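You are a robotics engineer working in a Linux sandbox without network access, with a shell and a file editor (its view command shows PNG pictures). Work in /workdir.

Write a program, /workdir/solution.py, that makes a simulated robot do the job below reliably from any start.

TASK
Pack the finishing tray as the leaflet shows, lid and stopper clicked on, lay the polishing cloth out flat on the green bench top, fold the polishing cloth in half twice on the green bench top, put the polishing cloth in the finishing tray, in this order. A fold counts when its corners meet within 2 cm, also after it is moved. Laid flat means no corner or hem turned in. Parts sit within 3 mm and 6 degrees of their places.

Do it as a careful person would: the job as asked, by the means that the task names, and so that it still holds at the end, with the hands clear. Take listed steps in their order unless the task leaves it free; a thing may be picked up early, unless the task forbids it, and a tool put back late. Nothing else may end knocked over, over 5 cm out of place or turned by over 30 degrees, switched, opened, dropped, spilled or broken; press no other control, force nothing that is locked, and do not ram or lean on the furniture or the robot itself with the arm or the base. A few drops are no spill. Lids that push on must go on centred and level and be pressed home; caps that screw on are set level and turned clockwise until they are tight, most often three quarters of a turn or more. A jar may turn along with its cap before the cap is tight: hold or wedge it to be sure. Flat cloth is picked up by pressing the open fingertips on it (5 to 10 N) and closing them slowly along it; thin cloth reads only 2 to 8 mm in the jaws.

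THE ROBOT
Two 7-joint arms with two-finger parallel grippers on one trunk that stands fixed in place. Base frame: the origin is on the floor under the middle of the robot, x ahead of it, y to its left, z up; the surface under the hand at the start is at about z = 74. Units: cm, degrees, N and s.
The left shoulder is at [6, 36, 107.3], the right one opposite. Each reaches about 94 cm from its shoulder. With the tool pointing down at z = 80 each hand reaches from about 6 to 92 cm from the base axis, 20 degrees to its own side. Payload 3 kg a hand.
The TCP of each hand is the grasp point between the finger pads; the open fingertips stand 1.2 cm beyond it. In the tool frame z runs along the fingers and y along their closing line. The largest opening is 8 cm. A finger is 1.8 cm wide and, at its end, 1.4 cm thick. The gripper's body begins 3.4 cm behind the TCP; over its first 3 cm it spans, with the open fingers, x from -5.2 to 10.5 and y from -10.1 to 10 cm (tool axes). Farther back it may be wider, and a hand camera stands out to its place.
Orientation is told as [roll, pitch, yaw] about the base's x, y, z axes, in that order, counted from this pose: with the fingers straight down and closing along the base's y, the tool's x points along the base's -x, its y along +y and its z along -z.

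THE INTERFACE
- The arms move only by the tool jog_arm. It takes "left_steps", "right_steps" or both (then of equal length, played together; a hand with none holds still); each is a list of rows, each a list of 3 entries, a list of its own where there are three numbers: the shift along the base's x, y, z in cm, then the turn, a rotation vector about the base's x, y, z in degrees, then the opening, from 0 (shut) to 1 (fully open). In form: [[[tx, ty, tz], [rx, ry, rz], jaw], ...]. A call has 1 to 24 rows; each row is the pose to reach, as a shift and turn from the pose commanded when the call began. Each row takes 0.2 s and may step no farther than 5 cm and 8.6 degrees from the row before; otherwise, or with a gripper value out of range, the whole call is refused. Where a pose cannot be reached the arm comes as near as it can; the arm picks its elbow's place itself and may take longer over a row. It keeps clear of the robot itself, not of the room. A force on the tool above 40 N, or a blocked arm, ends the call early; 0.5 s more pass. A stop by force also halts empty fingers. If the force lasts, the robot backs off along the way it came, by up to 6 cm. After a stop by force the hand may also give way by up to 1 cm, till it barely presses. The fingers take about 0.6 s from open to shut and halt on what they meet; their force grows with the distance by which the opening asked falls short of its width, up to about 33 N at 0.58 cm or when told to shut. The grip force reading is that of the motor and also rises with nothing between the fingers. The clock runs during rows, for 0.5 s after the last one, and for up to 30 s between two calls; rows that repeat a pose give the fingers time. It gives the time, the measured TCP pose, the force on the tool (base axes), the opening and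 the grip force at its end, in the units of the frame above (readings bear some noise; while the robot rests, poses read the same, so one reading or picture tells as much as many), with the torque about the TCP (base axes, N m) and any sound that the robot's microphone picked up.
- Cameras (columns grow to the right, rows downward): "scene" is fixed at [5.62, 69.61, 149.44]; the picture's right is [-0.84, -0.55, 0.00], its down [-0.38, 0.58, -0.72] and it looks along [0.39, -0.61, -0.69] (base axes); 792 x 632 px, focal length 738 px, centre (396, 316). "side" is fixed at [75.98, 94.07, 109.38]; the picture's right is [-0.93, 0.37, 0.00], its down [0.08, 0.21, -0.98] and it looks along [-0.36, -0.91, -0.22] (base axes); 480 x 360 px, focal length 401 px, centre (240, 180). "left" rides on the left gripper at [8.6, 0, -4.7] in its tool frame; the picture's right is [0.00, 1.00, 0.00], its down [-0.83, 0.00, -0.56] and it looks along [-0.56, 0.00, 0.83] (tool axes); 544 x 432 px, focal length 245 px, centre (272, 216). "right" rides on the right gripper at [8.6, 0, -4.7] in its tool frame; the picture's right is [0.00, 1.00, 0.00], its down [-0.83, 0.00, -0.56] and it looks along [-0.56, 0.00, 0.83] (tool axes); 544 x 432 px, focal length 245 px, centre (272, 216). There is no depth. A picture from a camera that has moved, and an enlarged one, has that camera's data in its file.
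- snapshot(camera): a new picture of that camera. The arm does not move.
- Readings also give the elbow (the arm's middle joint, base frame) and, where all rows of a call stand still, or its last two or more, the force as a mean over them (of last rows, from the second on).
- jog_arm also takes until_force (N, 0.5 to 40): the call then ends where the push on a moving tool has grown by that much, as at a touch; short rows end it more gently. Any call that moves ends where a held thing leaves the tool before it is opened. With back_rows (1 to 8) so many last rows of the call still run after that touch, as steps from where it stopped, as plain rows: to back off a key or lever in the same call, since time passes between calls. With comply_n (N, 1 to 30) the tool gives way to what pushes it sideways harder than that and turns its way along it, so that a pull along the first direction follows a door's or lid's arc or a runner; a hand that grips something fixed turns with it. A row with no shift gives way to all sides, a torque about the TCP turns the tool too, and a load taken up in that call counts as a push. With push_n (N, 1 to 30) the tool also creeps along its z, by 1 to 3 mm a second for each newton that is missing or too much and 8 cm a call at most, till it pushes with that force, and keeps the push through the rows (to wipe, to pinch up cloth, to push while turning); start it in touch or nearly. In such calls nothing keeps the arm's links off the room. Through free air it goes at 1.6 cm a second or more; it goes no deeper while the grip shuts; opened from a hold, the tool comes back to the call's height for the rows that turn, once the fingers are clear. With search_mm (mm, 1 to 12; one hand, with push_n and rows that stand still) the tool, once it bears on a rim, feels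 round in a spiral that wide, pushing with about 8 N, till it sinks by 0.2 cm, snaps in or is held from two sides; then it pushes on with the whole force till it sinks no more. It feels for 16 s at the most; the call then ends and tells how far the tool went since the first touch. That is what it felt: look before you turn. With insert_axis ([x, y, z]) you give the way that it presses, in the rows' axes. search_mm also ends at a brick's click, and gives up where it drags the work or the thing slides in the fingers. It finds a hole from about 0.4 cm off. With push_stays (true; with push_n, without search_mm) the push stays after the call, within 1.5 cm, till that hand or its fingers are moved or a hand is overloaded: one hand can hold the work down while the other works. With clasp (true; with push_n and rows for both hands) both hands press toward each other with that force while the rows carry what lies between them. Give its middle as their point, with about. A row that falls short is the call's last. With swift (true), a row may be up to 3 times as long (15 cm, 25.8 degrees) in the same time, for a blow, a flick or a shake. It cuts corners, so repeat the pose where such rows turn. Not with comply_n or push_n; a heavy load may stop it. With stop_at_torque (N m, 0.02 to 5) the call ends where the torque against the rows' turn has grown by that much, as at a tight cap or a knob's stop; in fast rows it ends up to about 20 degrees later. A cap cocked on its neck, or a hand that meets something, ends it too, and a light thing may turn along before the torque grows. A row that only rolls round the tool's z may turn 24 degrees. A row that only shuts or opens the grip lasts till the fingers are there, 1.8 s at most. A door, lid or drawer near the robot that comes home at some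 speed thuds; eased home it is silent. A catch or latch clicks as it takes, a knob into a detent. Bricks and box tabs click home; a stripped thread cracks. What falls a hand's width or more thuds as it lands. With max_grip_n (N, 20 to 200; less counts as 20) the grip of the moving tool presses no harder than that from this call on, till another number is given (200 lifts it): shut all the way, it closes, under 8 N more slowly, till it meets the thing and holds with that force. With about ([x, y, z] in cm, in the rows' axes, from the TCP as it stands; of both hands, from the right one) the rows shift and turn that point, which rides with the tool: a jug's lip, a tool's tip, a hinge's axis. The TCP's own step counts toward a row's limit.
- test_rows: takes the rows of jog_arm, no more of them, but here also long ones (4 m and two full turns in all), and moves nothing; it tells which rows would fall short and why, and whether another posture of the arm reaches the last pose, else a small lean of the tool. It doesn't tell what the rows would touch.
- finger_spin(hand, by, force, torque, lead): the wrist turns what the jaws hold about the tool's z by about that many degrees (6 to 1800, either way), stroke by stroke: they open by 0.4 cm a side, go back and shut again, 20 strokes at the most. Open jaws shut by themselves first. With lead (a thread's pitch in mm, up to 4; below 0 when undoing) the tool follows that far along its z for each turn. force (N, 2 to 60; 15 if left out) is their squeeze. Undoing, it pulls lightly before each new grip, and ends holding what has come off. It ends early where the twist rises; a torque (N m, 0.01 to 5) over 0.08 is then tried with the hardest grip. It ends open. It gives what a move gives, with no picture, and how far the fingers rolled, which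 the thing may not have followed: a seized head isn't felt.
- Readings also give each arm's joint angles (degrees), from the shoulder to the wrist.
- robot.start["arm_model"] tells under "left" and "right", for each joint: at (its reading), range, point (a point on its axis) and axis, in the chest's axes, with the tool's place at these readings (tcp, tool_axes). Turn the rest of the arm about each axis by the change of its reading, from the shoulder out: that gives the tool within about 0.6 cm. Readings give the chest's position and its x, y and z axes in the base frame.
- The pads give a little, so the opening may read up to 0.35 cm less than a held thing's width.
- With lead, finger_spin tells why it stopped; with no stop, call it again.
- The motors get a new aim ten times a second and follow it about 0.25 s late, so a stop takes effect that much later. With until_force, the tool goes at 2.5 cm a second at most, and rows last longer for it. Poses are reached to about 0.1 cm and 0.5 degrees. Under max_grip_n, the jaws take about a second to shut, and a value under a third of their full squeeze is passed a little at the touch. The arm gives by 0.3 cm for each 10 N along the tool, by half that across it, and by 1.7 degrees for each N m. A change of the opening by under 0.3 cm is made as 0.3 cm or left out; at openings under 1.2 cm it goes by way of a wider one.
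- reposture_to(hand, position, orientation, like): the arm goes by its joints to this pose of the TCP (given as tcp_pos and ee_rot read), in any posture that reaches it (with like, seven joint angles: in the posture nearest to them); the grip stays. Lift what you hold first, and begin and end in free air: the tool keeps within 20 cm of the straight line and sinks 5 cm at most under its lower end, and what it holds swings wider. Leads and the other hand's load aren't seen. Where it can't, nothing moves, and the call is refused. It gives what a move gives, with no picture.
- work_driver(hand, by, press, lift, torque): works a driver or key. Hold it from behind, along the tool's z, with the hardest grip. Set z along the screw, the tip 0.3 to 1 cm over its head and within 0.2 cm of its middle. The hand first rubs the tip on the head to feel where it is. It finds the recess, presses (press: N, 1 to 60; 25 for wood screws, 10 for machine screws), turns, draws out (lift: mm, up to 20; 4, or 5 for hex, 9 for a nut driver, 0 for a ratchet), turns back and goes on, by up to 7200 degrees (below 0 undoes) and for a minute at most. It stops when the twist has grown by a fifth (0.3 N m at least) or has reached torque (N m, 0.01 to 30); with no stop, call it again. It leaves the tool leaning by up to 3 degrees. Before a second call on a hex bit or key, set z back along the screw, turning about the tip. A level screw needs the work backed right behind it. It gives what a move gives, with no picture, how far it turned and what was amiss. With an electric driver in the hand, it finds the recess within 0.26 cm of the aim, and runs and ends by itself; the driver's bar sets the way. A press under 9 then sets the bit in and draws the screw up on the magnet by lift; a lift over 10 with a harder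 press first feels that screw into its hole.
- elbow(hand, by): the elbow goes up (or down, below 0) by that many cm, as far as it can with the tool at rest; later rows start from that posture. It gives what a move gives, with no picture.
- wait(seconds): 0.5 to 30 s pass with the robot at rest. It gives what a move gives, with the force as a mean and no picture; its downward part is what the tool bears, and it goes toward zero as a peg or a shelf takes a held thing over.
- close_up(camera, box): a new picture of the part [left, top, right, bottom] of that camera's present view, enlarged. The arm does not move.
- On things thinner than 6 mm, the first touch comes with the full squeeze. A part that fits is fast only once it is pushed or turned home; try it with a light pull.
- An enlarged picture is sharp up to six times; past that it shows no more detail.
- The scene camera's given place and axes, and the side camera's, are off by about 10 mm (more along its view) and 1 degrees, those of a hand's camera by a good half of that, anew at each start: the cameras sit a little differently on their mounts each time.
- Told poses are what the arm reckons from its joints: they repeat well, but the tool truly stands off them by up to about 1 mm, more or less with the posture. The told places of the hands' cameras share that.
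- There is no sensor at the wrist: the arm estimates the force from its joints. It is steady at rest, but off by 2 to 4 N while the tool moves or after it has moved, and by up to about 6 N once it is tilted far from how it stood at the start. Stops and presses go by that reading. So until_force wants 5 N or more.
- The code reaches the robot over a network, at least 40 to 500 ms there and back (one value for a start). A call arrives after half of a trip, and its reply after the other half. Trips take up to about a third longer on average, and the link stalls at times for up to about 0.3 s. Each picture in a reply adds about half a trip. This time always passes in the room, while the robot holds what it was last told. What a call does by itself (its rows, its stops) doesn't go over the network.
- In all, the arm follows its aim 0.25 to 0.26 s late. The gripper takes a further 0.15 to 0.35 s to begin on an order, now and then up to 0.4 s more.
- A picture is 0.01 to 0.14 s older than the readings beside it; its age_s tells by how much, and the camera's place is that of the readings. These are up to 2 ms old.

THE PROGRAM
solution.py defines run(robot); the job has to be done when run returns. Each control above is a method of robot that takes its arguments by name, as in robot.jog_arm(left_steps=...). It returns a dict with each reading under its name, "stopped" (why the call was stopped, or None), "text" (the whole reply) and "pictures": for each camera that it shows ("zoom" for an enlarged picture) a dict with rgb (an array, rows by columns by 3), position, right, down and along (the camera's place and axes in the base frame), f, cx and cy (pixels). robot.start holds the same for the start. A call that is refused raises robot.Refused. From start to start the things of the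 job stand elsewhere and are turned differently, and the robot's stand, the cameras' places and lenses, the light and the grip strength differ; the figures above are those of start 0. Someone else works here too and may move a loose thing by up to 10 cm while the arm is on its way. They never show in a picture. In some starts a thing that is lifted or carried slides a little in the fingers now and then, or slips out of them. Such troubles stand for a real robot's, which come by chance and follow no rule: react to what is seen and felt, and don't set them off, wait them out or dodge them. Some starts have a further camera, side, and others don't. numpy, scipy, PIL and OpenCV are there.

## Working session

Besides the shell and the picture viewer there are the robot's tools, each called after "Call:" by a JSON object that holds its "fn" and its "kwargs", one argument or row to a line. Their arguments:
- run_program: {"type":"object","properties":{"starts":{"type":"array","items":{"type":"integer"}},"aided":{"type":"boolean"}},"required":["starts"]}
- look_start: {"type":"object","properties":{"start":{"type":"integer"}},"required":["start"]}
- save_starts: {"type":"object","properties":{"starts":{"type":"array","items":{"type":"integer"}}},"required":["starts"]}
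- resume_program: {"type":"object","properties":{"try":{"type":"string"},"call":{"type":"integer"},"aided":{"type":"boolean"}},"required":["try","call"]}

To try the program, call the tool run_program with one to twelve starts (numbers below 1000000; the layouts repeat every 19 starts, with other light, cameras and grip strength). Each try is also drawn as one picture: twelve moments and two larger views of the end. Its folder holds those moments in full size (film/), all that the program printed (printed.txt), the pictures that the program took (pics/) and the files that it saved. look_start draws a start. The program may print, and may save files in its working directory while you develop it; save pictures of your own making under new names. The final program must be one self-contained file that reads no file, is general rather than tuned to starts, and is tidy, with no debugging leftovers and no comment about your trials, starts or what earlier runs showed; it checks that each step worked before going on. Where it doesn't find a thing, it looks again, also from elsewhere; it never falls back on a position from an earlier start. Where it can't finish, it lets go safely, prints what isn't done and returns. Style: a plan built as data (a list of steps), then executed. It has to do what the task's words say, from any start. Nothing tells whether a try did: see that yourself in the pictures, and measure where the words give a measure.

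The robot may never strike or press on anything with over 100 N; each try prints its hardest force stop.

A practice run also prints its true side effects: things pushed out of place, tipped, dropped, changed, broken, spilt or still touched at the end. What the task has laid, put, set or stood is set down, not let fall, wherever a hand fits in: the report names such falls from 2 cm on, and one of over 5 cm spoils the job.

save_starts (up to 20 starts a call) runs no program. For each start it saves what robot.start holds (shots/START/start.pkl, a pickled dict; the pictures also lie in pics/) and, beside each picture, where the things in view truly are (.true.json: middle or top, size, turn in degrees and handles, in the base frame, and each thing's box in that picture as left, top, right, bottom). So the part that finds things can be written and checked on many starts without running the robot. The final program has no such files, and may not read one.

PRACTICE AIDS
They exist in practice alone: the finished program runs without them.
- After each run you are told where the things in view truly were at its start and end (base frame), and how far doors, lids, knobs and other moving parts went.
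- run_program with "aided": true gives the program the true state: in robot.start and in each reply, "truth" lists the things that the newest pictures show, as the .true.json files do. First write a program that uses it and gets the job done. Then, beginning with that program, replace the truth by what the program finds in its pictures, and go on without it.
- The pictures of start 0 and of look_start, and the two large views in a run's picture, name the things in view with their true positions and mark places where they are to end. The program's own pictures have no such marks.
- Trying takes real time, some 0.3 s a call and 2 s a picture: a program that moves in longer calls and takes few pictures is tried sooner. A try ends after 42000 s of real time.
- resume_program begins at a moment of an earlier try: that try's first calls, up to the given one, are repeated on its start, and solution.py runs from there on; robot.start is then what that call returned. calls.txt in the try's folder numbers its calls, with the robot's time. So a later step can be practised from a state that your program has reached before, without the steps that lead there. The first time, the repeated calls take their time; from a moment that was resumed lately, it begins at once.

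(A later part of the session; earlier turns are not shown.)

```bash
cd /workdir && cat src/c_see.py src/d_parts.py
```

```text
# ---------------------------------------------------------------- colours and calibration

def hsv(rgb, blur=0.8):
    """Hue in degrees, saturation and value from 0 to 1."""
    smooth = cv2.GaussianBlur(rgb.astype(np.float32) / 255, (0, 0), blur)
    return np.moveaxis(cv2.cvtColor(smooth, cv2.COLOR_RGB2HSV), -1, 0)


def is_bench(rgb):
    hue, sat, val = hsv(rgb, 2.0)
    return (hue > 75) & (hue < 190) & (sat > 0.1) & (val > 0.08)


def white_balance(views):
    """Channel gains that give the bench top its own green."""
    seen = np.median(np.concatenate([v.rgb[is_bench(v.rgb)] for v in views]), 0)
    return BENCH_TINT * seen[1] / seen


def colours(view):
    """Masks of the colours that the things of the job have."""
    hue, sat, val = hsv(view.rgb)
    green = (hue > 85) & (hue < 185) & (sat > 0.11) & (val > 0.05)
    level = np.median(val[green]) if green.any() else 0.3
    hue = wrap(hue)
    return {
        "green": green,
        "yellow": (hue > 39) & (hue < 66) & (sat > 0.4),
        "red": (hue > -20) & (hue < 11) & (sat > 0.42),
        "brown": (hue > 8) & (hue < 27) & (sat > 0.45) & (val < 1.5 * level),
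        "tan": (hue > 22) & (hue < 41) & (sat > 0.33) & (sat < 0.72),
        "black": ~green & (sat < 0.33) & (val < 0.85 * level),
        "white": ~green & (sat < 0.22) & (val > 0.95 * level),
    }


def bench_texture(view, grid):
    """The bench's speckle as seen from straight above, and where it is in view."""
    points = grid.points(BENCH_Z)
    seen = cv2.erode(is_bench(view.rgb).astype(np.uint8), np.ones((5, 5), np.uint8))
    seen = view.sample(seen, points) > 0
    grey = np.log(view.sample(view.rgb[..., :2].astype(np.float32).mean(-1), points) + 8)
    weight = seen.astype(np.float32)
    coarse = cv2.GaussianBlur(grey * weight, (0, 0), 8) / (cv2.GaussianBlur(weight, (0, 0), 8) + 1e-4)
    return cv2.GaussianBlur((grey - coarse) * weight, (0, 0), 1.2), seen


def peak(score):
    """The best place in a score image, to a fraction of a cell."""
    r, c = np.unravel_index(np.argmax(score), score.shape)
    if not (0 < r < score.shape[0] - 1 and 0 < c < score.shape[1] - 1):
        return None
    lines = (score[r - 1:r + 2, c], score[r, c - 1:c + 2])
    return np.array([r, c]) + [0.5 * (a - z) / min(a - 2 * m + z, -1e-9) for a, m, z in lines]


def speckle_matches(views, grid, reach, half=24):
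    """Pixel pairs (view, pixel, view, pixel) that show the same spot of the bench."""
    maps = [bench_texture(v, grid) for v in views]
    whole = [cv2.erode(seen.astype(np.uint8), np.ones((2 * half + 1,) * 2, np.uint8)) > 0 for _, seen in maps]
    wide = half + int(reach / grid.cell)
    matches = []
    for i in range(len(views)):
        for j in range(i):
            for r in range(wide, grid.shape[0] - wide, 28):
                for c in range(wide, grid.shape[1] - wide, 28):
                    if not (whole[i][r, c] and whole[j][r, c]):
                        continue
                    score = cv2.matchTemplate(maps[j][0][r - wide:r + wide + 1, c - wide:c + wide + 1],
                                              maps[i][0][r - half:r + half + 1, c - half:c + half + 1],
                                              cv2.TM_CCOEFF_NORMED)
                    best = peak(score) if score.max() > 0.45 else None
                    if best is not None:
                        spots = grid.world([[r, c], np.array([r, c]) + best - (wide - half)], BENCH_Z)
                        matches.append((i, views[i].project(spots[0]), j, views[j].project(spots[1])))
    return matches


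def fit_mount(views, centre):
    """The camera's offset on its mount that makes the views agree, the misfit and the match count."""
    grid = Grid(np.array(centre[:2]) - 20, np.array(centre[:2]) + 20, 0.1)
    correction = np.zeros(6)
    for reach, tolerance in ((3.5, 0.3), (1.0, 0.06), (0.5, 0.04)):
        matches = speckle_matches(views, grid, reach)
        if len(matches) < 20:
            return correction, np.inf, len(matches)
        first, a, second, b = (np.array(column) for column in zip(*matches))

        def misfit(trial):
            gaps = np.zeros((len(matches), 2))
            for k, view in enumerate(views):
                view.correct(trial)
                gaps[first == k] += view.on_plane(a[first == k], BENCH_Z)[:, :2]
                gaps[second == k] -= view.on_plane(b[second == k], BENCH_Z)[:, :2]
            return np.concatenate([gaps.ravel(), 0.05 * trial])

        correction = optimize.least_squares(misfit, correction, loss="cauchy", f_scale=tolerance).x
        error = np.median(np.abs(misfit(correction)))
    return correction, error, len(matches)


# ---------------------------------------------------------------- the kit's parts

def ring(radius, z, centre=(0.0, 0.0)):
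    angles = np.linspace(0, 2 * np.pi, 48, endpoint=False)
    return np.column_stack([centre[0] + radius * np.cos(angles), centre[1] + radius * np.sin(angles),
                            np.full(48, float(z))])


def frame(length, width, z, centre=(0.0, 0.0)):
    return np.array([[centre[0] + a * length / 2, centre[1] + b * width / 2, z]
                     for a, b in ((1, 1), (-1, 1), (-1, -1), (1, -1))], float)


def solid(*loops):
    return np.concatenate(loops)


def drum(radius, low, high):
    return solid(ring(radius, low), ring(radius, high))


@dataclass(frozen=True, eq=False)
class Part:
    """Heights count from the part's foot.

    grip and head are (width, height) of the places to hold it by when it stands and when it has fallen.
    Each outline is a point set whose hull shows as an edge; each paint is one whose hull has these colours
    (none for bare metal).
    A patch (colours, height, inner radius, outer radius, weight) is a ring that tells the part from afar.
    """
    name: str
    height: float
    radius: float
    grip: tuple
    outlines: tuple
    paints: tuple
    patches: tuple
    round: bool = True
    head: tuple = None
    tilts: tuple = (0,)

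    @property
    def hull(self):
        return solid(*self.outlines, *(points for _, points in self.paints))


TIN = Part("wax tin", 4.0, 2.6, (5.2, 3.2), (ring(2.42, 4.0), drum(2.6, 0, 4.0)),
           ((("yellow",), ring(2.42, 4.0)), (("red",), drum(2.6, 0.9, 2.9)),
            ((), drum(2.6, 0, 0.9)), ((), drum(2.6, 2.9, 4.0))),
           (((("yellow",), 4.0, 0.0, 2.1, 1.0), (("yellow",), 4.0, 2.9, 3.6, -1.0)),
            ((("red",), 3.6, 0.0, 0.9, 1.3), (("red",), 3.6, 1.9, 2.8, -1.2))),
           head=(5.2, 2.0), tilts=(0, 90))
LID = Part("wax tin lid", 1.3, 2.9, (5.8, 1.45), (drum(2.9, 0, 1.2),),
           ((("red",), drum(2.9, 0, 1.2)),),
           (((("red",), 1.0, 0.0, 2.6, 1.0), (("red",), 1.0, 3.9, 4.6, -1.0)),))
BOTTLE = Part("teak oil bottle", 8.2, 1.85, (3.7, 5.4), (ring(0.65, 8.2), ring(1.0, 8.2), drum(1.85, 0, 5.4)),
              ((("brown", "white"), solid(drum(1.85, 0, 5.4), ring(1.0, 6.8))), (("brown", "black"), drum(1.0, 6.8, 8.2))),
              (((("brown",), 6.0, 0.0, 1.2, 0.6), (("brown", "white"), 1.0, 0.0, 1.5, 0.2),
                (("brown", "black"), 7.9, 0.0, 0.8, 0.2), (("brown",), 6.0, 3.4, 4.2, -1.0)),
               ((("brown", "white"), 1.9, 0.0, 1.7, 0.45), (("brown",), 1.9, 0.0, 4.0, 1.0),
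                (("brown", "white"), 1.9, 5.2, 6.0, -1.5))),
              head=(2.0, 7.7), tilts=(0, 90))
STOPPER = Part("bottle stopper", 2.4, 1.2, (2.4, 2.3), (drum(1.2, 1.2, 2.3),),
               ((("black",), drum(1.2, 1.2, 2.35)), (("tan",), drum(0.63, 0, 1.2))),
               (((("black",), 2.0, 0.0, 1.0, 1.0), (("black",), 2.0, 2.0, 2.8, -1.5)),
                ((("black", "tan"), 1.2, 0.0, 1.0, 0.25), (("black",), 1.2, 0.0, 1.3, 1.0),
                 (("black",), 1.2, 2.1, 2.7, -1.5))),
               head=(2.4, 1.8), tilts=(0, 65, 90, 180))
BLOCK = Part("cork rubbing block", 3.6, 3.4, (5.6, 3.2), (solid(frame(4.0, 5.6, 0), frame(4.0, 5.6, 3.6)),),
             ((("tan",), solid(frame(4.0, 5.6, 0), frame(4.0, 5.6, 3.6))),),
             (((("tan",), 3.4, 0.0, 1.9, 0.5), (("tan",), 0.2, 0.0, 1.9, 0.5), (("tan",), 1.8, 4.8, 5.6, -1.0)),),
             round=False)
PARTS = (TIN, LID, BOTTLE, STOPPER, BLOCK)

TRAY_SIZE = (30.0, 23.0)
TRAY_HEIGHT = 2.8
BAY_SIDE = 21.4
BAY_FLOOR = 0.6
POCKET_FLOOR = 1.2
CLOTH_BAY = (-3.5, 0.0)
POCKETS = {TIN: (11.1, 7.6), BOTTLE: (11.1, -0.2), BLOCK: (11.1, -7.6)}
CAP_SEATS = {LID: (TIN, 3.15), STOPPER: (BOTTLE, 7.0)}
TRAY_OUTLINES = (frame(*TRAY_SIZE, TRAY_HEIGHT), frame(BAY_SIDE, BAY_SIDE, TRAY_HEIGHT, CLOTH_BAY),
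                 ring(2.72, TRAY_HEIGHT, POCKETS[TIN]), ring(1.97, TRAY_HEIGHT, POCKETS[BOTTLE]),
                 frame(5.8, 4.2, TRAY_HEIGHT, POCKETS[BLOCK]))


@dataclass
class Place:
    """Where a thing is: the middle of its foot, its turn, and its tilt toward the way it is turned."""
    foot: np.ndarray
    yaw: float = 0.0
    tilt: float = 0.0
    score: float = 0.0

    @property
    def axes(self):
        return turn(UP, self.yaw) @ turn(LEFTWARD, self.tilt)

    def point(self, xy=(0.0, 0.0), z=0.0):
        return self.foot + self.axes @ at(xy, z)


def resting(part, ground, yaw=0.0, tilt=0.0):
    """The place of the part when it rests with its middle over this point."""
    place = Place(np.zeros(3), yaw, tilt)
    lowest = (part.hull @ place.axes[2]).min()
    return Place(ground - at(place.point(z=part.height / 2), lowest), yaw, tilt)


class Edges:
    """Scores how well outlines fall on the edges of a picture."""

    def __init__(self, view, blur):
        self.view = view
        smooth = np.log(cv2.GaussianBlur(view.rgb.astype(np.float32), (0, 0), blur) + 20)
        self.slopes = [cv2.Sobel(smooth, cv2.CV_32F, *order, scale=blur / 8) for order in ((1, 0), (0, 1))]

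    def trace(self, outlines, foot, axes, spacing=0.25):
        """Points along the outlines, and the picture's normals at them."""
        points, normals = [], []
        for outline in outlines:
            world = foot + outline @ axes.T
            hull = world[cv2.convexHull(self.view.project(world).astype(np.float32), returnPoints=False).ravel()]
            hull = np.vstack([hull, hull[:1]])
            run = np.r_[0, np.cumsum(np.linalg.norm(np.diff(hull, axis=0), axis=1))]
            stops = np.arange(spacing / 2, run[-1], spacing)
            along = np.column_stack([np.interp(stops, run, hull[:, k]) for k in range(3)])
            pixels = self.view.project(along)
            tangent = np.roll(pixels, -1, 0) - np.roll(pixels, 1, 0)
            points.append(along)
            normals.append(tangent[:, ::-1] * [1, -1] / (np.linalg.norm(tangent, axis=1, keepdims=True) + 1e-9))
        return np.concatenate(points), np.concatenate(normals)

    def score(self, points, normals):
        gx, gy = (self.view.sample(slope, points) for slope in self.slopes)
        across = gx * normals[:, :1] + gy * normals[:, 1:]
        return np.sqrt(np.linalg.norm(across, axis=-1)).mean(-1)


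def fit_outlines(view, outlines, foot, axes, reach, spin=0.0, free=np.eye(3)[:2]):
    """Shift the outlines along the two free directions, and spin them about the third, onto their edges."""
    middle = solid(*outlines).mean(0)
    outlines = [outline - middle for outline in outlines]
    pivot, pole = foot + axes @ middle, np.cross(*free)
    per_cm = view.f / max((pivot - view.pos) @ view.axes[:, 2], 1.0)
    size = np.linalg.norm(solid(*outlines), axis=1).max()
    cell, turned = reach / 7, 0.0
    while True:
        edges = Edges(view, max(0.9, 0.6 * cell * per_cm))
        steps = np.stack(np.meshgrid(*[np.arange(-7, 8) * cell] * 2), -1).reshape(-1, 2) @ free
        notch = np.degrees(1.5 * cell / size)
        best = (-1.0,)
        for angle in np.arange(-np.ceil(spin / notch), np.ceil(spin / notch) + 1) * notch:
            points, normals = edges.trace(outlines, pivot, turn(pole, turned + angle) @ axes)
            scores = edges.score(points + steps[:, None], normals)
            best = max(best, (scores.max(), angle, int(scores.argmax())))
        pivot, turned = pivot + steps[best[2]], turned + best[1]
        if cell < 0.02:
            return pivot - turn(pole, turned) @ axes @ middle, turned, best[0]
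        cell, spin = cell / 3.5, min(spin, 1.5 * notch)


def refine(view, outlines, guess, reach, spin=0.0):
    foot, turned, score = fit_outlines(view, outlines, guess.foot, guess.axes, reach, spin)
    return Place(foot, guess.yaw + turned, guess.tilt, score)


def overlap(view, seen, scale, part, place):
    """For each pixel, how well the part's colours match the seen ones with the part's middle shifted there."""
    middle = view.project(place.point(z=part.height / 2))
    hulls = [(view.project(place.foot + points @ place.axes.T) - middle) * scale for _, points in part.paints]
    half = int(np.abs(solid(*hulls)).max()) + 7
    eye = (view.pos - place.foot) @ place.axes[:, 2]
    labels = np.zeros((2 * half + 1,) * 2, np.uint8)
    for k in np.argsort([-abs(points[:, 2].mean() - eye) for _, points in part.paints]):
        corners = cv2.convexHull(np.round(16 * (hulls[k] + half)).astype(np.int32))
        cv2.fillConvexPoly(labels, corners, int(k) + 1 if part.paints[k][0] else 0, shift=4)
    near = ndimage.binary_dilation(labels, iterations=6)
    common = stray = 0.0
    for k, layer in enumerate(seen):
        elsewhere = near & ((labels == 0) | (part is STOPPER) & (labels != k + 1))
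        common = common + cv2.filter2D(layer, -1, (labels == k + 1).astype(np.float32), borderType=cv2.BORDER_CONSTANT)
        stray = stray + cv2.filter2D(layer, -1, elsewhere.astype(np.float32), borderType=cv2.BORDER_CONSTANT)
    return common / (np.count_nonzero(labels) + stray + 1e-6)


def painted_share(view, part, place):
    """How much of the part's first paint shows its colours in the picture."""
    names, points = part.paints[0]
    inside = np.zeros(view.rgb.shape[:2], np.uint8)
    cv2.fillConvexPoly(inside, cv2.convexHull(view.project(place.foot + points @ place.axes.T).astype(np.int32)), 1)
    masks = colours(view)
    return np.any([masks[name][inside > 0] for name in names], 0).mean()


def recognise(view, part, ground, reach=3.0):
    """The part's exact place and attitude near this point of the ground, or None."""
    scale = min(1.0, 9 * np.linalg.norm(view.pos - ground) / view.f)
    masks = colours(view)
    seen = [cv2.resize(np.any([masks[n] for n in names], 0).astype(np.float32), None, fx=scale, fy=scale,
                       interpolation=cv2.INTER_AREA) for names, _ in part.paints if names]
    pixels = (np.moveaxis(np.indices(seen[0].shape)[::-1], 0, -1) + 0.5) / scale - 0.5
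    attitudes = [(yaw, tilt) for tilt in part.tilts
                 for yaw in (range(0, 360, 15) if tilt % 180 else [0] if part.round else range(0, 180, 10))]
    best = Place(ground)
    for span in (reach, 1.0):
        found = []
        for yaw, tilt in attitudes:
            place = resting(part, ground, yaw, tilt)
            spots = view.on_plane(pixels, place.point(z=part.height / 2)[2])[..., :2]
            score = overlap(view, seen, scale, part, place) * (np.linalg.norm(spots - ground[:2], axis=-1) < span)
            found.append((score.max(), yaw, tilt, spots.reshape(-1, 2)[score.argmax()]))
        score, yaw, tilt, xy = max(found, key=lambda match: match[0])
        ground = at(xy, ground[2])
        best = resting(part, ground, yaw, tilt)
    if score < 0.4:
        return None
    outlines = part.outlines + ((part.paints[1][1],) if best.tilt else ())
    best = refine(view, outlines, best, 0.6, 0.0 if part.round and best.tilt % 180 == 0 else 15.0)
    return best if best.score > 0.15 else None


def clear_of_fingers(view):
    """The part of a hand camera's picture that the fingers cannot cover."""
    rows = (np.arange(view.rgb.shape[0]) - view.centre[1]) / view.f
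    return np.repeat((rows < 0.27)[:, None], view.rgb.shape[1], 1)


def likeness(patches, views, grid, ground):
    """For each cell, how much the views look as if a part with these patches were there (about 0 to 1)."""
    total, count = np.zeros(grid.shape), np.zeros(grid.shape)
    for view in views:
        masks, score = colours(view), np.zeros(grid.shape)
        seen = np.ones(grid.shape, bool)
        for names, z, inner, outer, weight in patches:
            span = np.arange(-np.ceil(outer / grid.cell), np.ceil(outer / grid.cell) + 1) * grid.cell
            radius = np.hypot(*np.meshgrid(span, span))
            kernel = ((radius >= inner) & (radius <= outer)).astype(np.float32)
            points = ground + UP * z
            layer = view.sample(np.any([masks[n] for n in names], 0).astype(np.float32), points)
            score += weight * cv2.filter2D(layer, -1, kernel / kernel.sum())
            if weight > 0:
                visible = view.sample(clear_of_fingers(view).astype(np.float32), points)
                seen &= cv2.filter2D(visible, -1, kernel / kernel.sum()) > 0.95
        total += score * seen
        count += seen
    return total / np.maximum(count, 1)


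def spot(part, views, grid, ground, allowed):
    """The part's rough place among the allowed points of the ground, or None."""
    best = Place(None, score=0.5)
    for patches in part.patches:
        score = ndimage.gaussian_filter(likeness(patches, views, grid, ground), 0.25 / grid.cell) * allowed
        cell = np.unravel_index(np.argmax(score), score.shape)
        if best.score < min(score[cell] - 0.1 * (best.foot is not None), 0.65):
            best = Place(ground[cell], score=score[cell])
    return None if best.foot is None else best


def largest(mask):
    labels, count = ndimage.label(mask)
    return labels == 1 + np.argmax(np.bincount(labels.ravel())[1:]) if count else mask


def vote(views, grid, name, z):
    """The share of the views that see this colour at each cell."""
    points = grid.points(z)
    seen = [view.sample(clear_of_fingers(view).astype(np.float32), points) for view in views]
    hits = [view.sample(colours(view)[name].astype(np.float32), points) for view in views]
    return sum(h * s for h, s in zip(hits, seen)) / np.maximum(sum(seen), 0.5)


def find_tray(views, grid):
    wood = vote(views, grid, "tan", BENCH_Z + TRAY_HEIGHT) > 0.4
    disc = np.ones((int(6 / grid.cell),) * 2, bool)
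    wood = ndimage.binary_fill_holes(ndimage.binary_closing(wood, np.ones((3, 3))))
    labels, count = ndimage.label(ndimage.binary_opening(wood, disc))
    best = None
    for label in range(1, count + 1):
        centre, size, angle = cv2.minAreaRect(grid.world(np.argwhere(labels == label)).astype(np.float32))
        if np.abs(np.sort(size)[::-1] - TRAY_SIZE).max() > 4.5:
            continue
        yaw = wrap(angle + (90 if size[1] > size[0] else 0), 180)
        for view in views:
            for flip in (0, 180):
                place = refine(view, TRAY_OUTLINES, Place(at(centre, BENCH_Z), yaw + flip), 2.0, 3.0)
                best = place if best is None or place.score > best.score else best
    return best


def find_bench(views, grid):
    """The lowest and highest x and y of the green top."""
    green = ndimage.binary_opening(vote(views, grid, "green", BENCH_Z) > 0.3, np.ones((5, 5)))
    cells = grid.world(np.argwhere(largest(green)))
    return np.percentile(cells, 0.1, 0), np.percentile(cells, 99.9, 0)


def find_leaflet(views, grid, bench):
    """The two ends of the line on which the leaflet's face stands on the bench."""
    xy = grid.points(BENCH_Z)[..., :2]
    on_bench = np.all((xy > bench[0] + 3) & (xy < bench[1] - 2), -1)
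    paper = largest(ndimage.binary_opening((vote(views, grid, "white", BENCH_Z) > 0.5) & on_bench))
    columns = np.flatnonzero(paper.any(0))
    if len(columns) * grid.cell < 20:
        return None
    front = grid.world(np.column_stack([paper.argmax(0)[columns], columns]))
    line = optimize.least_squares(lambda p: np.polyval(p, front[:, 1]) - front[:, 0],
                                  [0.0, np.median(front[:, 0])], loss="cauchy", f_scale=0.3).x
    ys = front[np.abs(np.polyval(line, front[:, 1]) - front[:, 0]) < 1.0, 1]
    return np.array([[np.polyval(line, y), y] for y in (ys.min(), ys.max())])
```

```bash
cd /workdir && cat src/e_bench.py
```

```text
# ---------------------------------------------------------------- the workplace

LEAFLET_RISE = np.array([13.4, 0.0, 26.5])
HEAP_HEIGHT = 7.5


def clearance(points, position, axes, opening):
    """The gap between the hand, with its fingers this far apart, and the points."""
    local = (points - position) @ axes
    local[:, 1] = np.abs(local[:, 1])
    half = opening / 2
    boxes = (((-1.0, half, -1.0), (1.0, half + 1.5, TIP)), ((-1.1, half, -3.4), (1.1, half + 2.7, -1.0)),
             ((-3.6, 0, -11.0), (3.6, 10.3, -3.4)), ((-5.4, 0, -10.0), (10.8, 3.0, -3.4)),
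             ((-6.5, 0, -28.0), (6.5, 6.5, -9.0)))
    return min(np.linalg.norm(np.maximum(0, np.maximum(low - local, local - high)), axis=1).min()
               for low, high in map(np.array, boxes))


def hand_points(position, axes):
    """Points on the hand and wrist, for the other hand to keep clear of."""
    body = [[x, y, z] for x in (-3.6, 3.6) for y in np.linspace(-10.3, 10.3, 7) for z in (-3.4, -7, -11)]
    camera = [[x, y, z] for x in (-5.4, 7, 10.8) for y in (-3, 3) for z in (-3.4, -10)]
    wrist = [ring(6.5, z)[::6] for z in (-12, -20, -28)]
    return position + np.vstack([body, camera, *wrist]) @ axes.T


def body_points(part, place):
    """Points on the part's surface, to keep clear of."""
    if part.round:
        layers = [ring(1.2 if part is BOTTLE and z > 6.5 else part.radius, z)[::2]
                  for z in np.arange(part.height, 0, -0.7)]
    else:
        layers = [[[x, y, z] for x in np.linspace(-2, 2, 5) for y in np.linspace(-2.8, 2.8, 7)]
                  for z in np.arange(part.height, 0, -0.9)]
    return place.foot + np.concatenate(layers) @ place.axes.T


def eye_pose(point, yaw, pitch):
    """The tool pose that puts the hand's camera at this point."""
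    axes = tool(yaw, pitch)
    return np.asarray(point, float) - axes @ CAMERA_IN_TOOL, axes


class Workplace:
    """What is known of the bench and the things on it, and moves that keep clear of them."""

    def __init__(self, rig):
        self.rig = rig
        self.grid = Grid((10, -80), (105, 68), 0.25)
        self.bench = self.leaflet = self.tray = None
        self.places = {}
        self.heap = np.zeros((0, 3))

    def backdrop(self):
        """Points on the leaflet and on the wall behind the bench."""
        foot = np.linspace(at(self.leaflet[0], BENCH_Z), at(self.leaflet[1], BENCH_Z), 30)
        leaflet = foot + np.linspace(0, 1, 22)[:, None, None] * LEAFLET_RISE
        wall = [[self.bench[1][0], y, z] for y in np.arange(-60, 70, 4.0) for z in np.arange(75, 135, 4.0)]
        return np.vstack([leaflet.reshape(-1, 3), wall])

    def clutter(self, but=None):
        """Points on the tray's rim, the heaped cloth and the parts."""
        rim = np.array([[x, y, TRAY_HEIGHT] for x in np.linspace(-15, 15, 31) for y in np.linspace(-11.5, 11.5, 24)
                        if x > 6.9 or x < -14 or abs(y) > 10.6])
        parts = [body_points(part, place) for part, place in self.places.items() if part is not but]
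        return np.vstack([self.tray.foot + rim @ self.tray.axes.T, self.heap, *parts])

    def obstacles(self, but=None):
        return np.vstack([self.backdrop(), self.clutter(but)])

    def tray_local(self, xy):
        return (np.asarray(xy, float)[..., :2] - self.tray.foot[:2]) @ self.tray.axes[:2, :2]

    def in_bay(self, xy, margin=0.0):
        return np.all(np.abs(self.tray_local(xy) - CLOTH_BAY) < BAY_SIDE / 2 - margin, -1)

    def on_tray(self, xy, margin=0.0):
        return np.all(np.abs(self.tray_local(xy)) < np.array(TRAY_SIZE) / 2 + margin, -1)

    def ground(self, xy):
        """The points of the bench, the tray's bay or its pocketed shelf on which things would rest here."""
        xy = np.asarray(xy, float)[..., :2]
        shelf = self.tray_local(xy)[..., 0] > CLOTH_BAY[0] + BAY_SIDE / 2
        z = BENCH_Z + self.on_tray(xy) * np.where(shelf, TRAY_HEIGHT, BAY_FLOOR)
        return np.concatenate([xy, z[..., None]], -1)

    def open_bench(self, xy, margin=0.0):
        """Whether these points are on the green top, off the tray and not under the leaflet."""
        xy = np.asarray(xy, float)[..., :2]
        inside = np.all((xy > self.bench[0] + margin) & (xy < self.bench[1] - margin), -1)
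        face = np.interp(xy[..., 1], self.leaflet[:, 1], self.leaflet[:, 0])
        behind = ((xy[..., 0] > face - margin) & (xy[..., 1] > self.leaflet[0, 1] - margin)
                  & (xy[..., 1] < self.leaflet[1, 1] + margin))
        return inside & ~self.on_tray(xy, margin) & ~behind

    def travel(self, hand, position, axes, jaw=None, height=None):
        """Go up, across and down, at a height that clears the leaflet."""
        rig = self.rig
        start, first = rig.pos(hand), rig.axes(hand)
        height = max(start[2], position[2]) if height is None else height
        backdrop = self.backdrop()
        poses = [(start + share * (position - start), between(hand, first, axes, share))
                 for share in np.linspace(0.1, 0.9, 9)]
        while height < 112 and min(clearance(backdrop, at(p, height), a, FULL_OPEN) for p, a in poses) < 1.0:
            height += 2.0
        path = [(at(start, height), None, None)] if abs(height - start[2]) > 0.3 else []
        path += [(at(poses[4][0], height), poses[4][1], jaw), (at(position, height), axes, jaw)]
        if abs(height - position[2]) > 0.01:
            path.append((position, axes, jaw))
        rig.follow({hand: path})
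        if np.linalg.norm(rig.pos(hand) - position) > 1.5:
            self.recover(hand, position, axes)

    def recover(self, hand, position, axes):
        """Reach a pose in free air by way of the joints after the straight way fell short."""
        rig = self.rig
        rig.move(hand, at(rig.pos(hand), max(rig.pos(hand)[2], 100.0)))
        above = at(position, max(position[2], 100.0))
        orientation = Rotation.from_matrix(axes @ TOOL_DOWN).as_euler("xyz", degrees=True)
        try:
            rig.call("reposture_to", hand=hand, position=above.tolist(), orientation=orientation.tolist())
        except rig.robot.Refused as refusal:
            raise Trouble(f"the {hand} hand cannot reach {np.round(position)}") from refusal
        rig.move(hand, position, axes)
        if np.linalg.norm(rig.pos(hand) - position) > 1.5:
            raise Trouble(f"the {hand} hand cannot reach {np.round(position)}")

    def park(self, hand):
        """Put the hand up and out of the other one's way."""
        rest = np.array([38.0, 58.0 * SIDE[hand], 116.0])
        if np.linalg.norm(self.rig.pos(hand) - rest) > 2:
            self.travel(hand, rest, tool(), height=max(self.rig.pos(hand)[2], 102.0))

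    def lift_hands(self, z=102.0):
        rig = self.rig
        if min(rig.pos(h)[2] for h in HANDS) < z - 1:
            rig.follow({h: [(at(rig.pos(h), max(rig.pos(h)[2], z)), None, None)] for h in HANDS})

    def views_from(self, poses):
        """Bring both open hands to these poses, high over the bench, and take their pictures."""
        rig = self.rig
        self.lift_hands()
        rig.follow({h: [((rig.pos(h) + position) / 2, between(h, rig.axes(h), axes, 0.5), 1.0), (position, axes, 1.0)]
                    for h, (position, axes) in poses.items()})
        for h, (position, axes) in poses.items():
            if np.linalg.norm(rig.pos(h) - position) > 6 or angle_between(rig.axes(h), axes) > 15:
                self.recover(h, position, axes)
        return [rig.look(h) for h in HANDS]

    def overview(self, apart=27.0, z=112.0):
        """Pictures of the whole bench from both hands."""
        return [view for x, pitch in ((52.0, -5.0), (46.0, 28.0)) for view in
                self.views_from({h: (np.array([x, apart * SIDE[h], z]), tool(0, pitch)) for h in HANDS})]

    def map_fixtures(self, views):
        self.bench = find_bench(views, self.grid)
        self.leaflet = find_leaflet(views, self.grid, self.bench)
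        self.tray = find_tray(views, self.grid)
        if self.leaflet is None or self.tray is None:
            raise Trouble("the tray or the leaflet is not in sight")

    def map_things(self, views, parts, ruled_out=()):
        """Note where these parts and the cloth lie, on the open bench or on the tray."""
        ground = self.ground(self.grid.points(BENCH_Z))
        allowed = self.open_bench(ground, 0.5)
        yellow = (vote(views, self.grid, "yellow", BENCH_Z + 2) > 0.4) & allowed
        cloth = largest(ndimage.binary_opening(yellow, np.ones((5, 5))))
        cells = self.grid.world(np.argwhere(cloth[::4, ::4]) * 4, BENCH_Z)
        depth = ndimage.distance_transform_edt(cloth)[::4, ::4][cloth[::4, ::4]] * self.grid.cell
        tops = np.minimum(3.5 + 1.5 * depth, HEAP_HEIGHT)
        self.heap = np.vstack([cells + np.outer(tops * share, UP) for share in (0.3, 0.65, 1.0)])
        allowed &= ~ndimage.binary_erosion(cloth, iterations=8)
        self.places = {part: place for part, place in self.places.items() if part not in parts}
        for part in sorted(parts, key=lambda part: part is TIN):
            cells = allowed | (self.on_tray(ground, -0.8) & (part is not BLOCK))
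            taken = [(place.foot, other.radius + 1.0) for other, place in self.places.items()]
            for xy, radius in taken + [(xy, 2.5) for missed, xy in ruled_out if missed is part]:
                cells = cells & (np.linalg.norm(ground[..., :2] - xy[:2], axis=-1) > radius)
            place = spot(part, views, self.grid, ground, cells)
            if place is not None:
                self.places[part] = place

    def calibrate(self):
        """Find each hand camera's true seat from views of the bench's speckle."""
        rig = self.rig
        x = float(np.clip(self.leaflet[:, 0].min() - 20, 40, 50))
        low = self.tray.foot[1] + 16
        centres = {"left": np.array([x, low + 44]), "right": np.array([x, low])}
        views = {h: [] for h in HANDS}
        for shift, z, yaw, pitch in (((2, 0), 104, 0, 25), ((2, -8), 87, 0, 0), ((2, 8), 87, 0, 0),
                                     ((0, 6), 89, -75, 10), ((2, 0), 88, 0, 30), ((0, -6), 89, 75, 10)):
            rig.follow({h: [(at(centres[h] + shift, z), tool(yaw, pitch), 1.0)] for h in HANDS})
            for h in HANDS:
                views[h].append(rig.look(h))
        rig.follow({h: [(at(centres[h], 100), tool(), 1.0)] for h in HANDS})
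        for h in HANDS:
            correction, misfit, _ = fit_mount(views[h], centres[h])
            if misfit > 0.1 or np.abs(correction).max() > 3.0:
                raise Trouble(f"the {h} camera's views of the bench do not agree")
            rig.correction[h] = correction

    def survey(self):
        rig = self.rig
        rig.gain = {}
        views = self.overview()
        rig.gain = {h: white_balance(views[k::2]) for k, h in enumerate(HANDS)}
        for view, hand in zip(views, HANDS * 2):
            view.rgb = np.clip(view.rgb * rig.gain[hand], 0, 255).astype(np.uint8)
        self.map_fixtures(views)
        self.calibrate()
        views = self.overview()
        self.map_fixtures(views)
        self.map_things(views, PARTS)
```

```bash
cd /workdir && cat src/f_pack.py
```

```text
# ---------------------------------------------------------------- packing the tray

HOVER = 9.0
STAND_OFF = 4.0
ERECTING_PITCH = 40.0
CARRY_GAP = 1.4


@dataclass
class Grasp:
    """A way to take a part; it is ready if the part can go from it straight into the tray."""
    cost: float
    hand: str
    position: np.ndarray
    axes: np.ndarray
    width: float
    ready: bool


def hover_pose(top, axes):
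    """A pose from which the camera sees this point well, clear of the fingers and what they hold."""
    return at(top[:2] - STAND_OFF * unit(axes[:2, 0]), max(top[2] + HOVER, 85.5)), axes


def top_of(part, place):
    return at(place.point(z=part.height / 2), body_points(part, place)[:, 2].max())


def grips(hand, part, place):
    """(yaw, pitch, position, width, ready) for each way in which the fingers fit the part as it is."""
    around = bearing(place.foot - SHOULDER[hand]) + np.arange(-170, 171, 10)
    if place.tilt == 0:
        width, height = part.grip
        return [(yaw, pitch, place.foot + UP * (height + np.sin(np.radians(abs(pitch)))), width, pitch == 0)
                for pitch in (0, 15, -15, 30, -30) for yaw in (around if part.round else (place.yaw, place.yaw + 180))]
    width, head = part.head[0], place.point(z=part.head[1])
    if place.tilt == 180:
        return [(yaw, -25, head + UP * 1.0, width, False) for yaw in around]
    if part is TIN:
        return [(place.yaw + 180, -10, head + UP * 0.5, width, False)] + [
            (place.yaw + side, pitch, head + UP * 1.0, part.height, False) for side in (90, -90) for pitch in (15, -15)]
    erecting = (place.yaw, ERECTING_PITCH, head - 0.55 * tool(place.yaw, ERECTING_PITCH)[:, 2], width, part is STOPPER)
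    body = (head, width) if part is STOPPER else (place.point(z=3.4), part.grip[0])
    return [erecting] + [(place.yaw + flip, pitch, body[0] + UP * 0.3, body[1], False)
                         for flip in (0, 180) for pitch in (0, 15)]


def grasps(hand, part, place, obstacles):
    """The hand's possible grasps of the part, best first."""
    top, found = top_of(part, place), []
    obstacles = obstacles[np.linalg.norm(obstacles[:, :2] - top[:2], axis=1) < 30]
    for yaw, pitch, position, width, ready in grips(hand, part, place):
        axes = tool(yaw, pitch)
        hover, ready = hover_pose(top, axes), ready and hand == "right"
        if not (reachable(hand, position, axes) and reachable(hand, *hover)):
            continue
        gap = min(clearance(obstacles, position, axes, width + 2.0), clearance(obstacles, *hover, FULL_OPEN))
        if gap > 0.2:
            lean = -1.5 if pitch == ERECTING_PITCH else abs(pitch) / 10
            swivel = abs(wrap(yaw - 0.7 * bearing(place.foot - SHOULDER[hand]))) / 60
            found.append(Grasp(swivel + lean + 3 * max(0, 2.0 - gap) + 3 * (not ready), hand, position, axes, width, ready))
    return sorted(found, key=lambda grasp: grasp.cost)


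class Packer:
    """Moves the kit's parts from the bench into the tray."""

    def __init__(self, site):
        self.site, self.rig = site, site.rig
        self.packed, self.tried, self.clicked = [], set(), set()
        self.part = self.grasp = self.offset = self.attitude = None

    def find(self, part, misses):
        """Look over the whole bench again, and from elsewhere if need be; a spot missed twice is ruled out."""
        site = self.site
        ruled_out = [(part, a) for k, a in enumerate(misses) if any(np.linalg.norm(a - b) < 2.0 for b in misses[:k])]
        for apart, z in ((27.0, 112.0), (17.0, 104.0), (38.0, 106.0)):
            site.map_things(site.overview(apart, z), [p for p in PARTS if p not in self.packed], ruled_out)
            if part in site.places:
                return
        raise Trouble(f"the {part.name} is not in sight")

    def options(self, part):
        place, obstacles = self.site.places[part], self.site.obstacles(part)
        found = sorted((g for h in HANDS for g in grasps(h, part, place, obstacles)), key=lambda grasp: grasp.cost)
        if not found:
            raise Trouble(f"no hand fits round the {part.name}")
        return found

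    def measure(self, hand, part, guess):
        """The part's exact place from the hand's present pose, or None if it is not near the guess."""
        middle = guess.point(z=part.height / 2)
        view = self.rig.close_look(hand, middle, max(part.radius, part.height / 2) + 4.5)
        return recognise(view, part, self.site.ground(middle))

    def fetch(self, part):
        """Get the part into the right hand, by way of a better spot on the bench where that is needed."""
        rig, site, misses = self.rig, self.site, []
        for _ in range(12):
            if part not in site.places:
                self.find(part, misses)
            aim = self.options(part)[0]
            site.park(OTHER[aim.hand])
            site.travel(aim.hand, *hover_pose(top_of(part, site.places[part]), aim.axes), jaw=1.0)
            guess = site.places.pop(part)
            place = self.measure(aim.hand, part, guess)
            log("measured", part.name, place, truth(rig, part.name))
            if place is None:
                misses.append(guess.foot[:2])
                continue
            site.places[part] = place
            options = self.options(part)
            near = [g for g in options if g.hand == aim.hand and g.cost < options[0].cost + 1.5
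                    and angle_between(g.axes, rig.axes(g.hand)) < 25]
            if not near:
                continue
            if not self.take(part, site.places.pop(part), near[0]):
                continue
            if self.grasp.ready:
                return
            self.relay(place)
        raise Trouble(f"the {part.name} could not be picked up")

    def take(self, part, place, grasp):
        """Close the fingers on the part; False if it has been moved meanwhile or was missed."""
        rig, hand = self.rig, grasp.hand
        opening = min(1.0, (grasp.width + 2.0) / FULL_OPEN)
        above = at(grasp.position, top_of(part, place)[2] + tip_height(grasp.axes) + 1.5)
        rig.follow({hand: [(at(above, rig.pos(hand)[2]), grasp.axes, opening), (above, None, None)]}, step=3.0)
        view = rig.close_look(hand, place.point(z=part.height / 2), max(part.radius, part.height / 2) + 3.0)
        again = refine(view, part.outlines, place, 0.7)
        if (again.score > 0.13 and np.linalg.norm(again.foot - place.foot) < 0.45
                and not rig.move(hand, grasp.position, grasp.axes, step=0.5, until_force=9.0)["stopped"]):
            rig.follow({hand: [(None, None, (grasp.width + 0.3) / FULL_OPEN), (None, None, 0.0)]})
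            axes = rig.axes(hand)
            yaw = yaw_of(hand, axes)
            quarters = round(wrap(place.yaw - yaw) / 90) if place.tilt % 180 else 0
            self.part, self.grasp = part, grasp
            self.offset = (place.foot - rig.pos(hand)) @ axes * [1, 0, 1]
            self.attitude = axes.T @ Place(place.foot, yaw + 90 * quarters, place.tilt).axes
            in_hand(self, "taken")
            if self.holding():
                return True
            rig.move(hand, jaw=opening)
        self.part = None
        rig.move(hand, above + UP * HOVER)
        return False

    def holding(self):
        return abs(self.rig.width(self.grasp.hand) - self.grasp.width + 0.1) < 0.45

    def check_hold(self):
        """Make sure of the load, and allow for how far it has slid in the fingers."""
        rig, part, hand = self.rig, self.part, self.grasp.hand
        if not self.holding():
            raise Slipped(f"the {part.name} left the fingers")
        position, axes = rig.pos(hand), rig.axes(hand)
        foot = position + axes @ self.offset
        view = rig.close_look(hand, foot + axes @ self.attitude[:, 2] * part.height / 2, part.radius + 3.5)
        slid, turned, score = fit_outlines(view, part.outlines, foot, axes @ self.attitude, 1.6, 15.0, axes.T[[2, 0]])
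        log("slid", part.name, np.round((slid - foot) @ axes, 2), round(turned, 1), round(score, 2))
        in_hand(self, "held")
        if score > 0.25 and (np.linalg.norm(slid - foot) > 0.3 or abs(turned) > 4):
            self.offset, self.attitude = (slid - position) @ axes, turn(LEFTWARD, turned) @ self.attitude

    def tool_pose(self, place):
        """The tool pose that puts the held part in this place."""
        axes = place.axes @ self.attitude.T
        return place.foot - axes @ self.offset, axes

    def route(self, position, axes, aside):
        """Poses that carry the load there on a bent line, each as low as the things beneath it allow."""
        rig, hand = self.rig, self.grasp.hand
        start, clutter, obstacles = rig.pos(hand), self.site.clutter(), self.site.obstacles()
        way, load = position[:2] - start[:2], self.offset + self.part.hull @ self.attitude.T
        poses, heights = [], []
        for share in np.linspace(0, 1, int(np.linalg.norm(way) / 2.5) + 6):
            xy = start[:2] + share * way + aside * np.sin(np.pi * share) * across(unit(way))
            now = between(hand, rig.axes(hand), axes, share)
            hang = max(-(load @ now[2]).min(), tip_height(now), -hand_points(np.zeros(3), now)[:, 2].min())
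            beneath = np.linalg.norm(clutter[:, :2] - xy, axis=1) < np.linalg.norm(load @ now[:2].T, axis=1).max() + 1.5
            z = clutter[beneath, 2].max(initial=BENCH_Z) + CARRY_GAP + hang
            near = obstacles[np.linalg.norm(obstacles[:, :2] - xy, axis=1) < 30]
            while z < 112 and clearance(near, at(xy, z), now, self.grasp.width) < 1.2:
                z += 0.8
            poses.append((xy, now))
            heights.append(z)
        heights = np.array(heights)
        heights[-1] = max(heights[-1], position[2])
        steps = np.abs(np.subtract.outer(*[np.arange(len(heights))] * 2))
        heights = (heights - 3.5 * np.maximum(steps - 1, 0)).max(1)
        return [(at(xy, z), now, None) for (xy, now), z in zip(poses, heights)]

    def carry(self, position, axes):
        """Carry the held part there by the way that keeps it lowest over the bench."""
        rig, hand = self.rig, self.grasp.hand

        def cost(aside, path):
            points = np.array([pose[0] for pose in path])
            overhang = np.maximum(self.site.bench[0][0] + 7 - points[:, 0], 0)
            awkward = [not reachable(hand, *pose[:2]) for pose in path]
            return points[:, 2].mean() + abs(aside) / 12 + 2 * overhang.mean() + 10 * np.mean(awkward)

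        routes = [(aside, self.route(position, axes, aside)) for aside in (0, 6, -6, 12, -12)]
        path = min(routes, key=lambda route: cost(*route))[1]
        rig.follow({hand: path + [(position, axes, None)]}, step=3.0)
        if self.holding() and np.linalg.norm(rig.pos(hand) - position) > 1.5:
            self.site.recover(hand, position, axes)
        self.check_hold()

    def touch_down(self, hand, position, axes):
        """Lower the hand gently to the first touch, at most a little past this pose; how far above it that was."""
        self.rig.move(hand, position - UP * 1.3, axes, step=0.3, until_force=6.0)
        return self.rig.pos(hand)[2] - position[2]

    def let_go(self):
        rig, hand = self.rig, self.grasp.hand
        rig.move(hand, jaw=(self.grasp.width + 1.4) / FULL_OPEN)
        rig.move(hand, rig.pos(hand) + UP * HOVER, step=2.0)
        self.part = None

    def relay(self, was):
        """Set the held part down on a free spot, in an attitude nearer to the one that the right hand needs."""
        site, part, hand = self.site, self.part, self.grasp.hand
        erecting = was.tilt == 90 and part is not STOPPER and self.grasp.width == part.head[0]
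        tilt = -100 if was.tilt == 180 else was.tilt if not erecting else 35 if part is TIN else 0
        points = site.obstacles()
        wish = np.array([np.clip(site.leaflet[:, 0].min() - 17, 40.0, 48.0), max(site.tray.foot[1] + 30, -4.0)])
        spots = np.array([wish + (dx, dy) for dx in np.arange(-10, 11, 2.0) for dy in np.arange(-10, 25, 2.0)])
        spots = spots[site.open_bench(spots, 6.0)]
        room = np.array([np.linalg.norm(points[:, :2] - xy, axis=1).min() for xy in spots])
        for xy in spots[np.argsort(np.linalg.norm(spots - wish, axis=1) + 6 * np.maximum(0, 12.5 - room))][:40]:
            for yaw in (-20, 20, -60, -100, 60, -160, 160, 100):
                place = resting(part, at(xy, BENCH_Z), yaw, tilt)
                position, axes = self.tool_pose(place)
                rise = max(0.0, BENCH_Z + 0.2 - hand_points(position, axes)[:, 2].min())
                after = resting(part, at(xy, BENCH_Z), yaw + 180 * (tilt < 0), 90 if tilt < 0 else 0 if erecting else tilt)
                if (rise < 1.5 and reachable(hand, position, axes)
                        and clearance(points, position, axes, self.grasp.width + 1.4) > 1.0
                        and any(g.ready or after.tilt for g in grasps("right", part, after, points)[:1])):
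                    self.carry(position + UP * (rise + CARRY_GAP), axes)
                    self.touch_down(hand, position + UP * (rise + 1.3 * (rise > 0)), axes)
                    self.let_go()
                    site.places[part] = after
                    return
        raise Trouble(f"there is no room to set the {part.name} down")

    def home(self, part):
        """Where the leaflet shows the part."""
        if part in CAP_SEATS:
            base, rise = CAP_SEATS[part]
            return Place(self.site.places[base].foot + UP * rise, self.site.tray.yaw)
        tray = self.site.tray
        return Place(tray.point(POCKETS[part], POCKET_FLOOR), tray.yaw + (0.0 if part.round else 90.0))

    def measure_tray(self):
        """Measure the tray from the right hand, and carry the packed parts' places along with it."""
        site = self.site
        view = self.rig.look("right")
        tray = refine(view, TRAY_OUTLINES[1:], site.tray, 0.8, 1.0)
        log("tray", tray)
        if tray.score < 0.15:
            return False
        site.tray = tray
        for part in self.packed:
            site.places[part] = self.home(part)
        return True

    def inspect(self, part):
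        """Look down on the part's place with the empty right hand; the enlarged picture of it."""
        site = self.site
        for _ in range(2):
            top = self.home(part).point(z=part.height)
            site.travel("right", *hover_pose(top, tool(site.tray.yaw)), jaw=1.0, height=max(top[2] + HOVER, 91.0))
            if self.measure_tray():
                return self.rig.close_look("right", self.home(part).point(z=part.height / 2), part.radius + 4.0)
            site.map_fixtures(site.overview())
            site.park("left")
        raise Trouble("the tray cannot be measured")

    def sighted(self, part, view):
        """Whether the picture shows the part in its place; its exact place is then noted."""
        home = self.home(part)
        seen = refine(view, part.outlines, home, 0.6)
        share = painted_share(view, part, seen)
        log("sighted", part.name, np.round(seen.foot - home.foot, 2), round(seen.score, 2), round(share, 2), truth(self.rig, part.name))
        if seen.score < 0.2 or share < 0.6 or np.linalg.norm(seen.foot - home.foot) > 0.45:
            return False
        self.site.places[part] = seen
        return True

    def insert(self, part, home):
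        """Lower the held part into its pocket, or on to its base, and let go of it."""
        rig = self.rig
        base, rise = CAP_SEATS.get(part, (None, POCKET_FLOOR))
        depth = (base.height if base else TRAY_HEIGHT) - rise
        position, axes = self.tool_pose(home)
        self.carry(position + UP * (depth + CARRY_GAP), axes)
        position, axes = self.tool_pose(home)
        for _ in range(3):
            rig.move("right", position + UP * (depth + 0.5), axes, step=1.0)
            if np.linalg.norm((rig.pos("right") - position)[:2]) < 0.06:
                break
        if self.touch_down("right", position, axes) > depth / 2:
            self.push(12.0, search_mm=5, insert_axis=[0, 0, -1])
        log(part.name, "short", round(rig.pos("right")[2] - position[2], 2), rig.heard)
        if not -1.0 < rig.pos("right")[2] - position[2] < depth / 2:
            rig.move("right", rig.pos("right") + UP * 2.5)
            raise Trouble(f"the {part.name} does not go into its place")
        self.let_go()

    def push(self, force, **search):
        still = [[[0, 0, 0], [0, 0, 0], self.rig.jaw["right"]]] * 8
        self.rig.call("jog_arm", right_steps=still, push_n=force, **search)

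    def press_home(self, part, home):
        """Press on the middle of the cap with the shut fingertips until it clicks."""
        rig, axes = self.rig, tool(home.yaw)
        position = home.point(z=part.height + TIP)
        rig.follow({"right": [(position + UP * 5, axes, 0.0)] + [(position + UP * 1.2, axes, 0.0)] * 2}, step=2.0)
        if abs(self.touch_down("right", position, axes)) < 0.9:
            for force in (18.0, 30.0):
                if "snap" not in rig.heard:
                    self.push(force)
        log(part.name, "pressed", round(rig.pos("right")[2] - position[2], 2), rig.heard)
        rig.move("right", position + UP * 4)

    def pack(self, part):
        """Put the part where the leaflet shows it, and click it on if it is a cap."""
        rig, site = self.rig, self.site
        view = self.inspect(part)
        if part in CAP_SEATS:
            base = CAP_SEATS[part][0]
            site.places[base] = refine(view, base.outlines, site.places[base], 0.4)
        home, rig.heard = self.home(part), ""
        if part not in self.tried or not self.sighted(part, view):
            self.tried.add(part)
            self.fetch(part)
            rig.heard = ""
            self.insert(part, home)
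        if part in CAP_SEATS and "snap" not in rig.heard:
            self.press_home(part, home)
        if "snap" in rig.heard:
            self.clicked.add(part)
        if not self.sighted(part, self.inspect(part)):
            raise Trouble(f"the {part.name} does not sit in its place")
        if part in CAP_SEATS and part not in self.clicked:
            raise Trouble(f"the {part.name} has not clicked on")
        self.packed.append(part)

    def put_aside(self):
        """After a failed step, set down what the hand may still hold."""
        if self.part is not None and self.holding():
            self.relay(Place(np.zeros(3)))
        self.part = None
```

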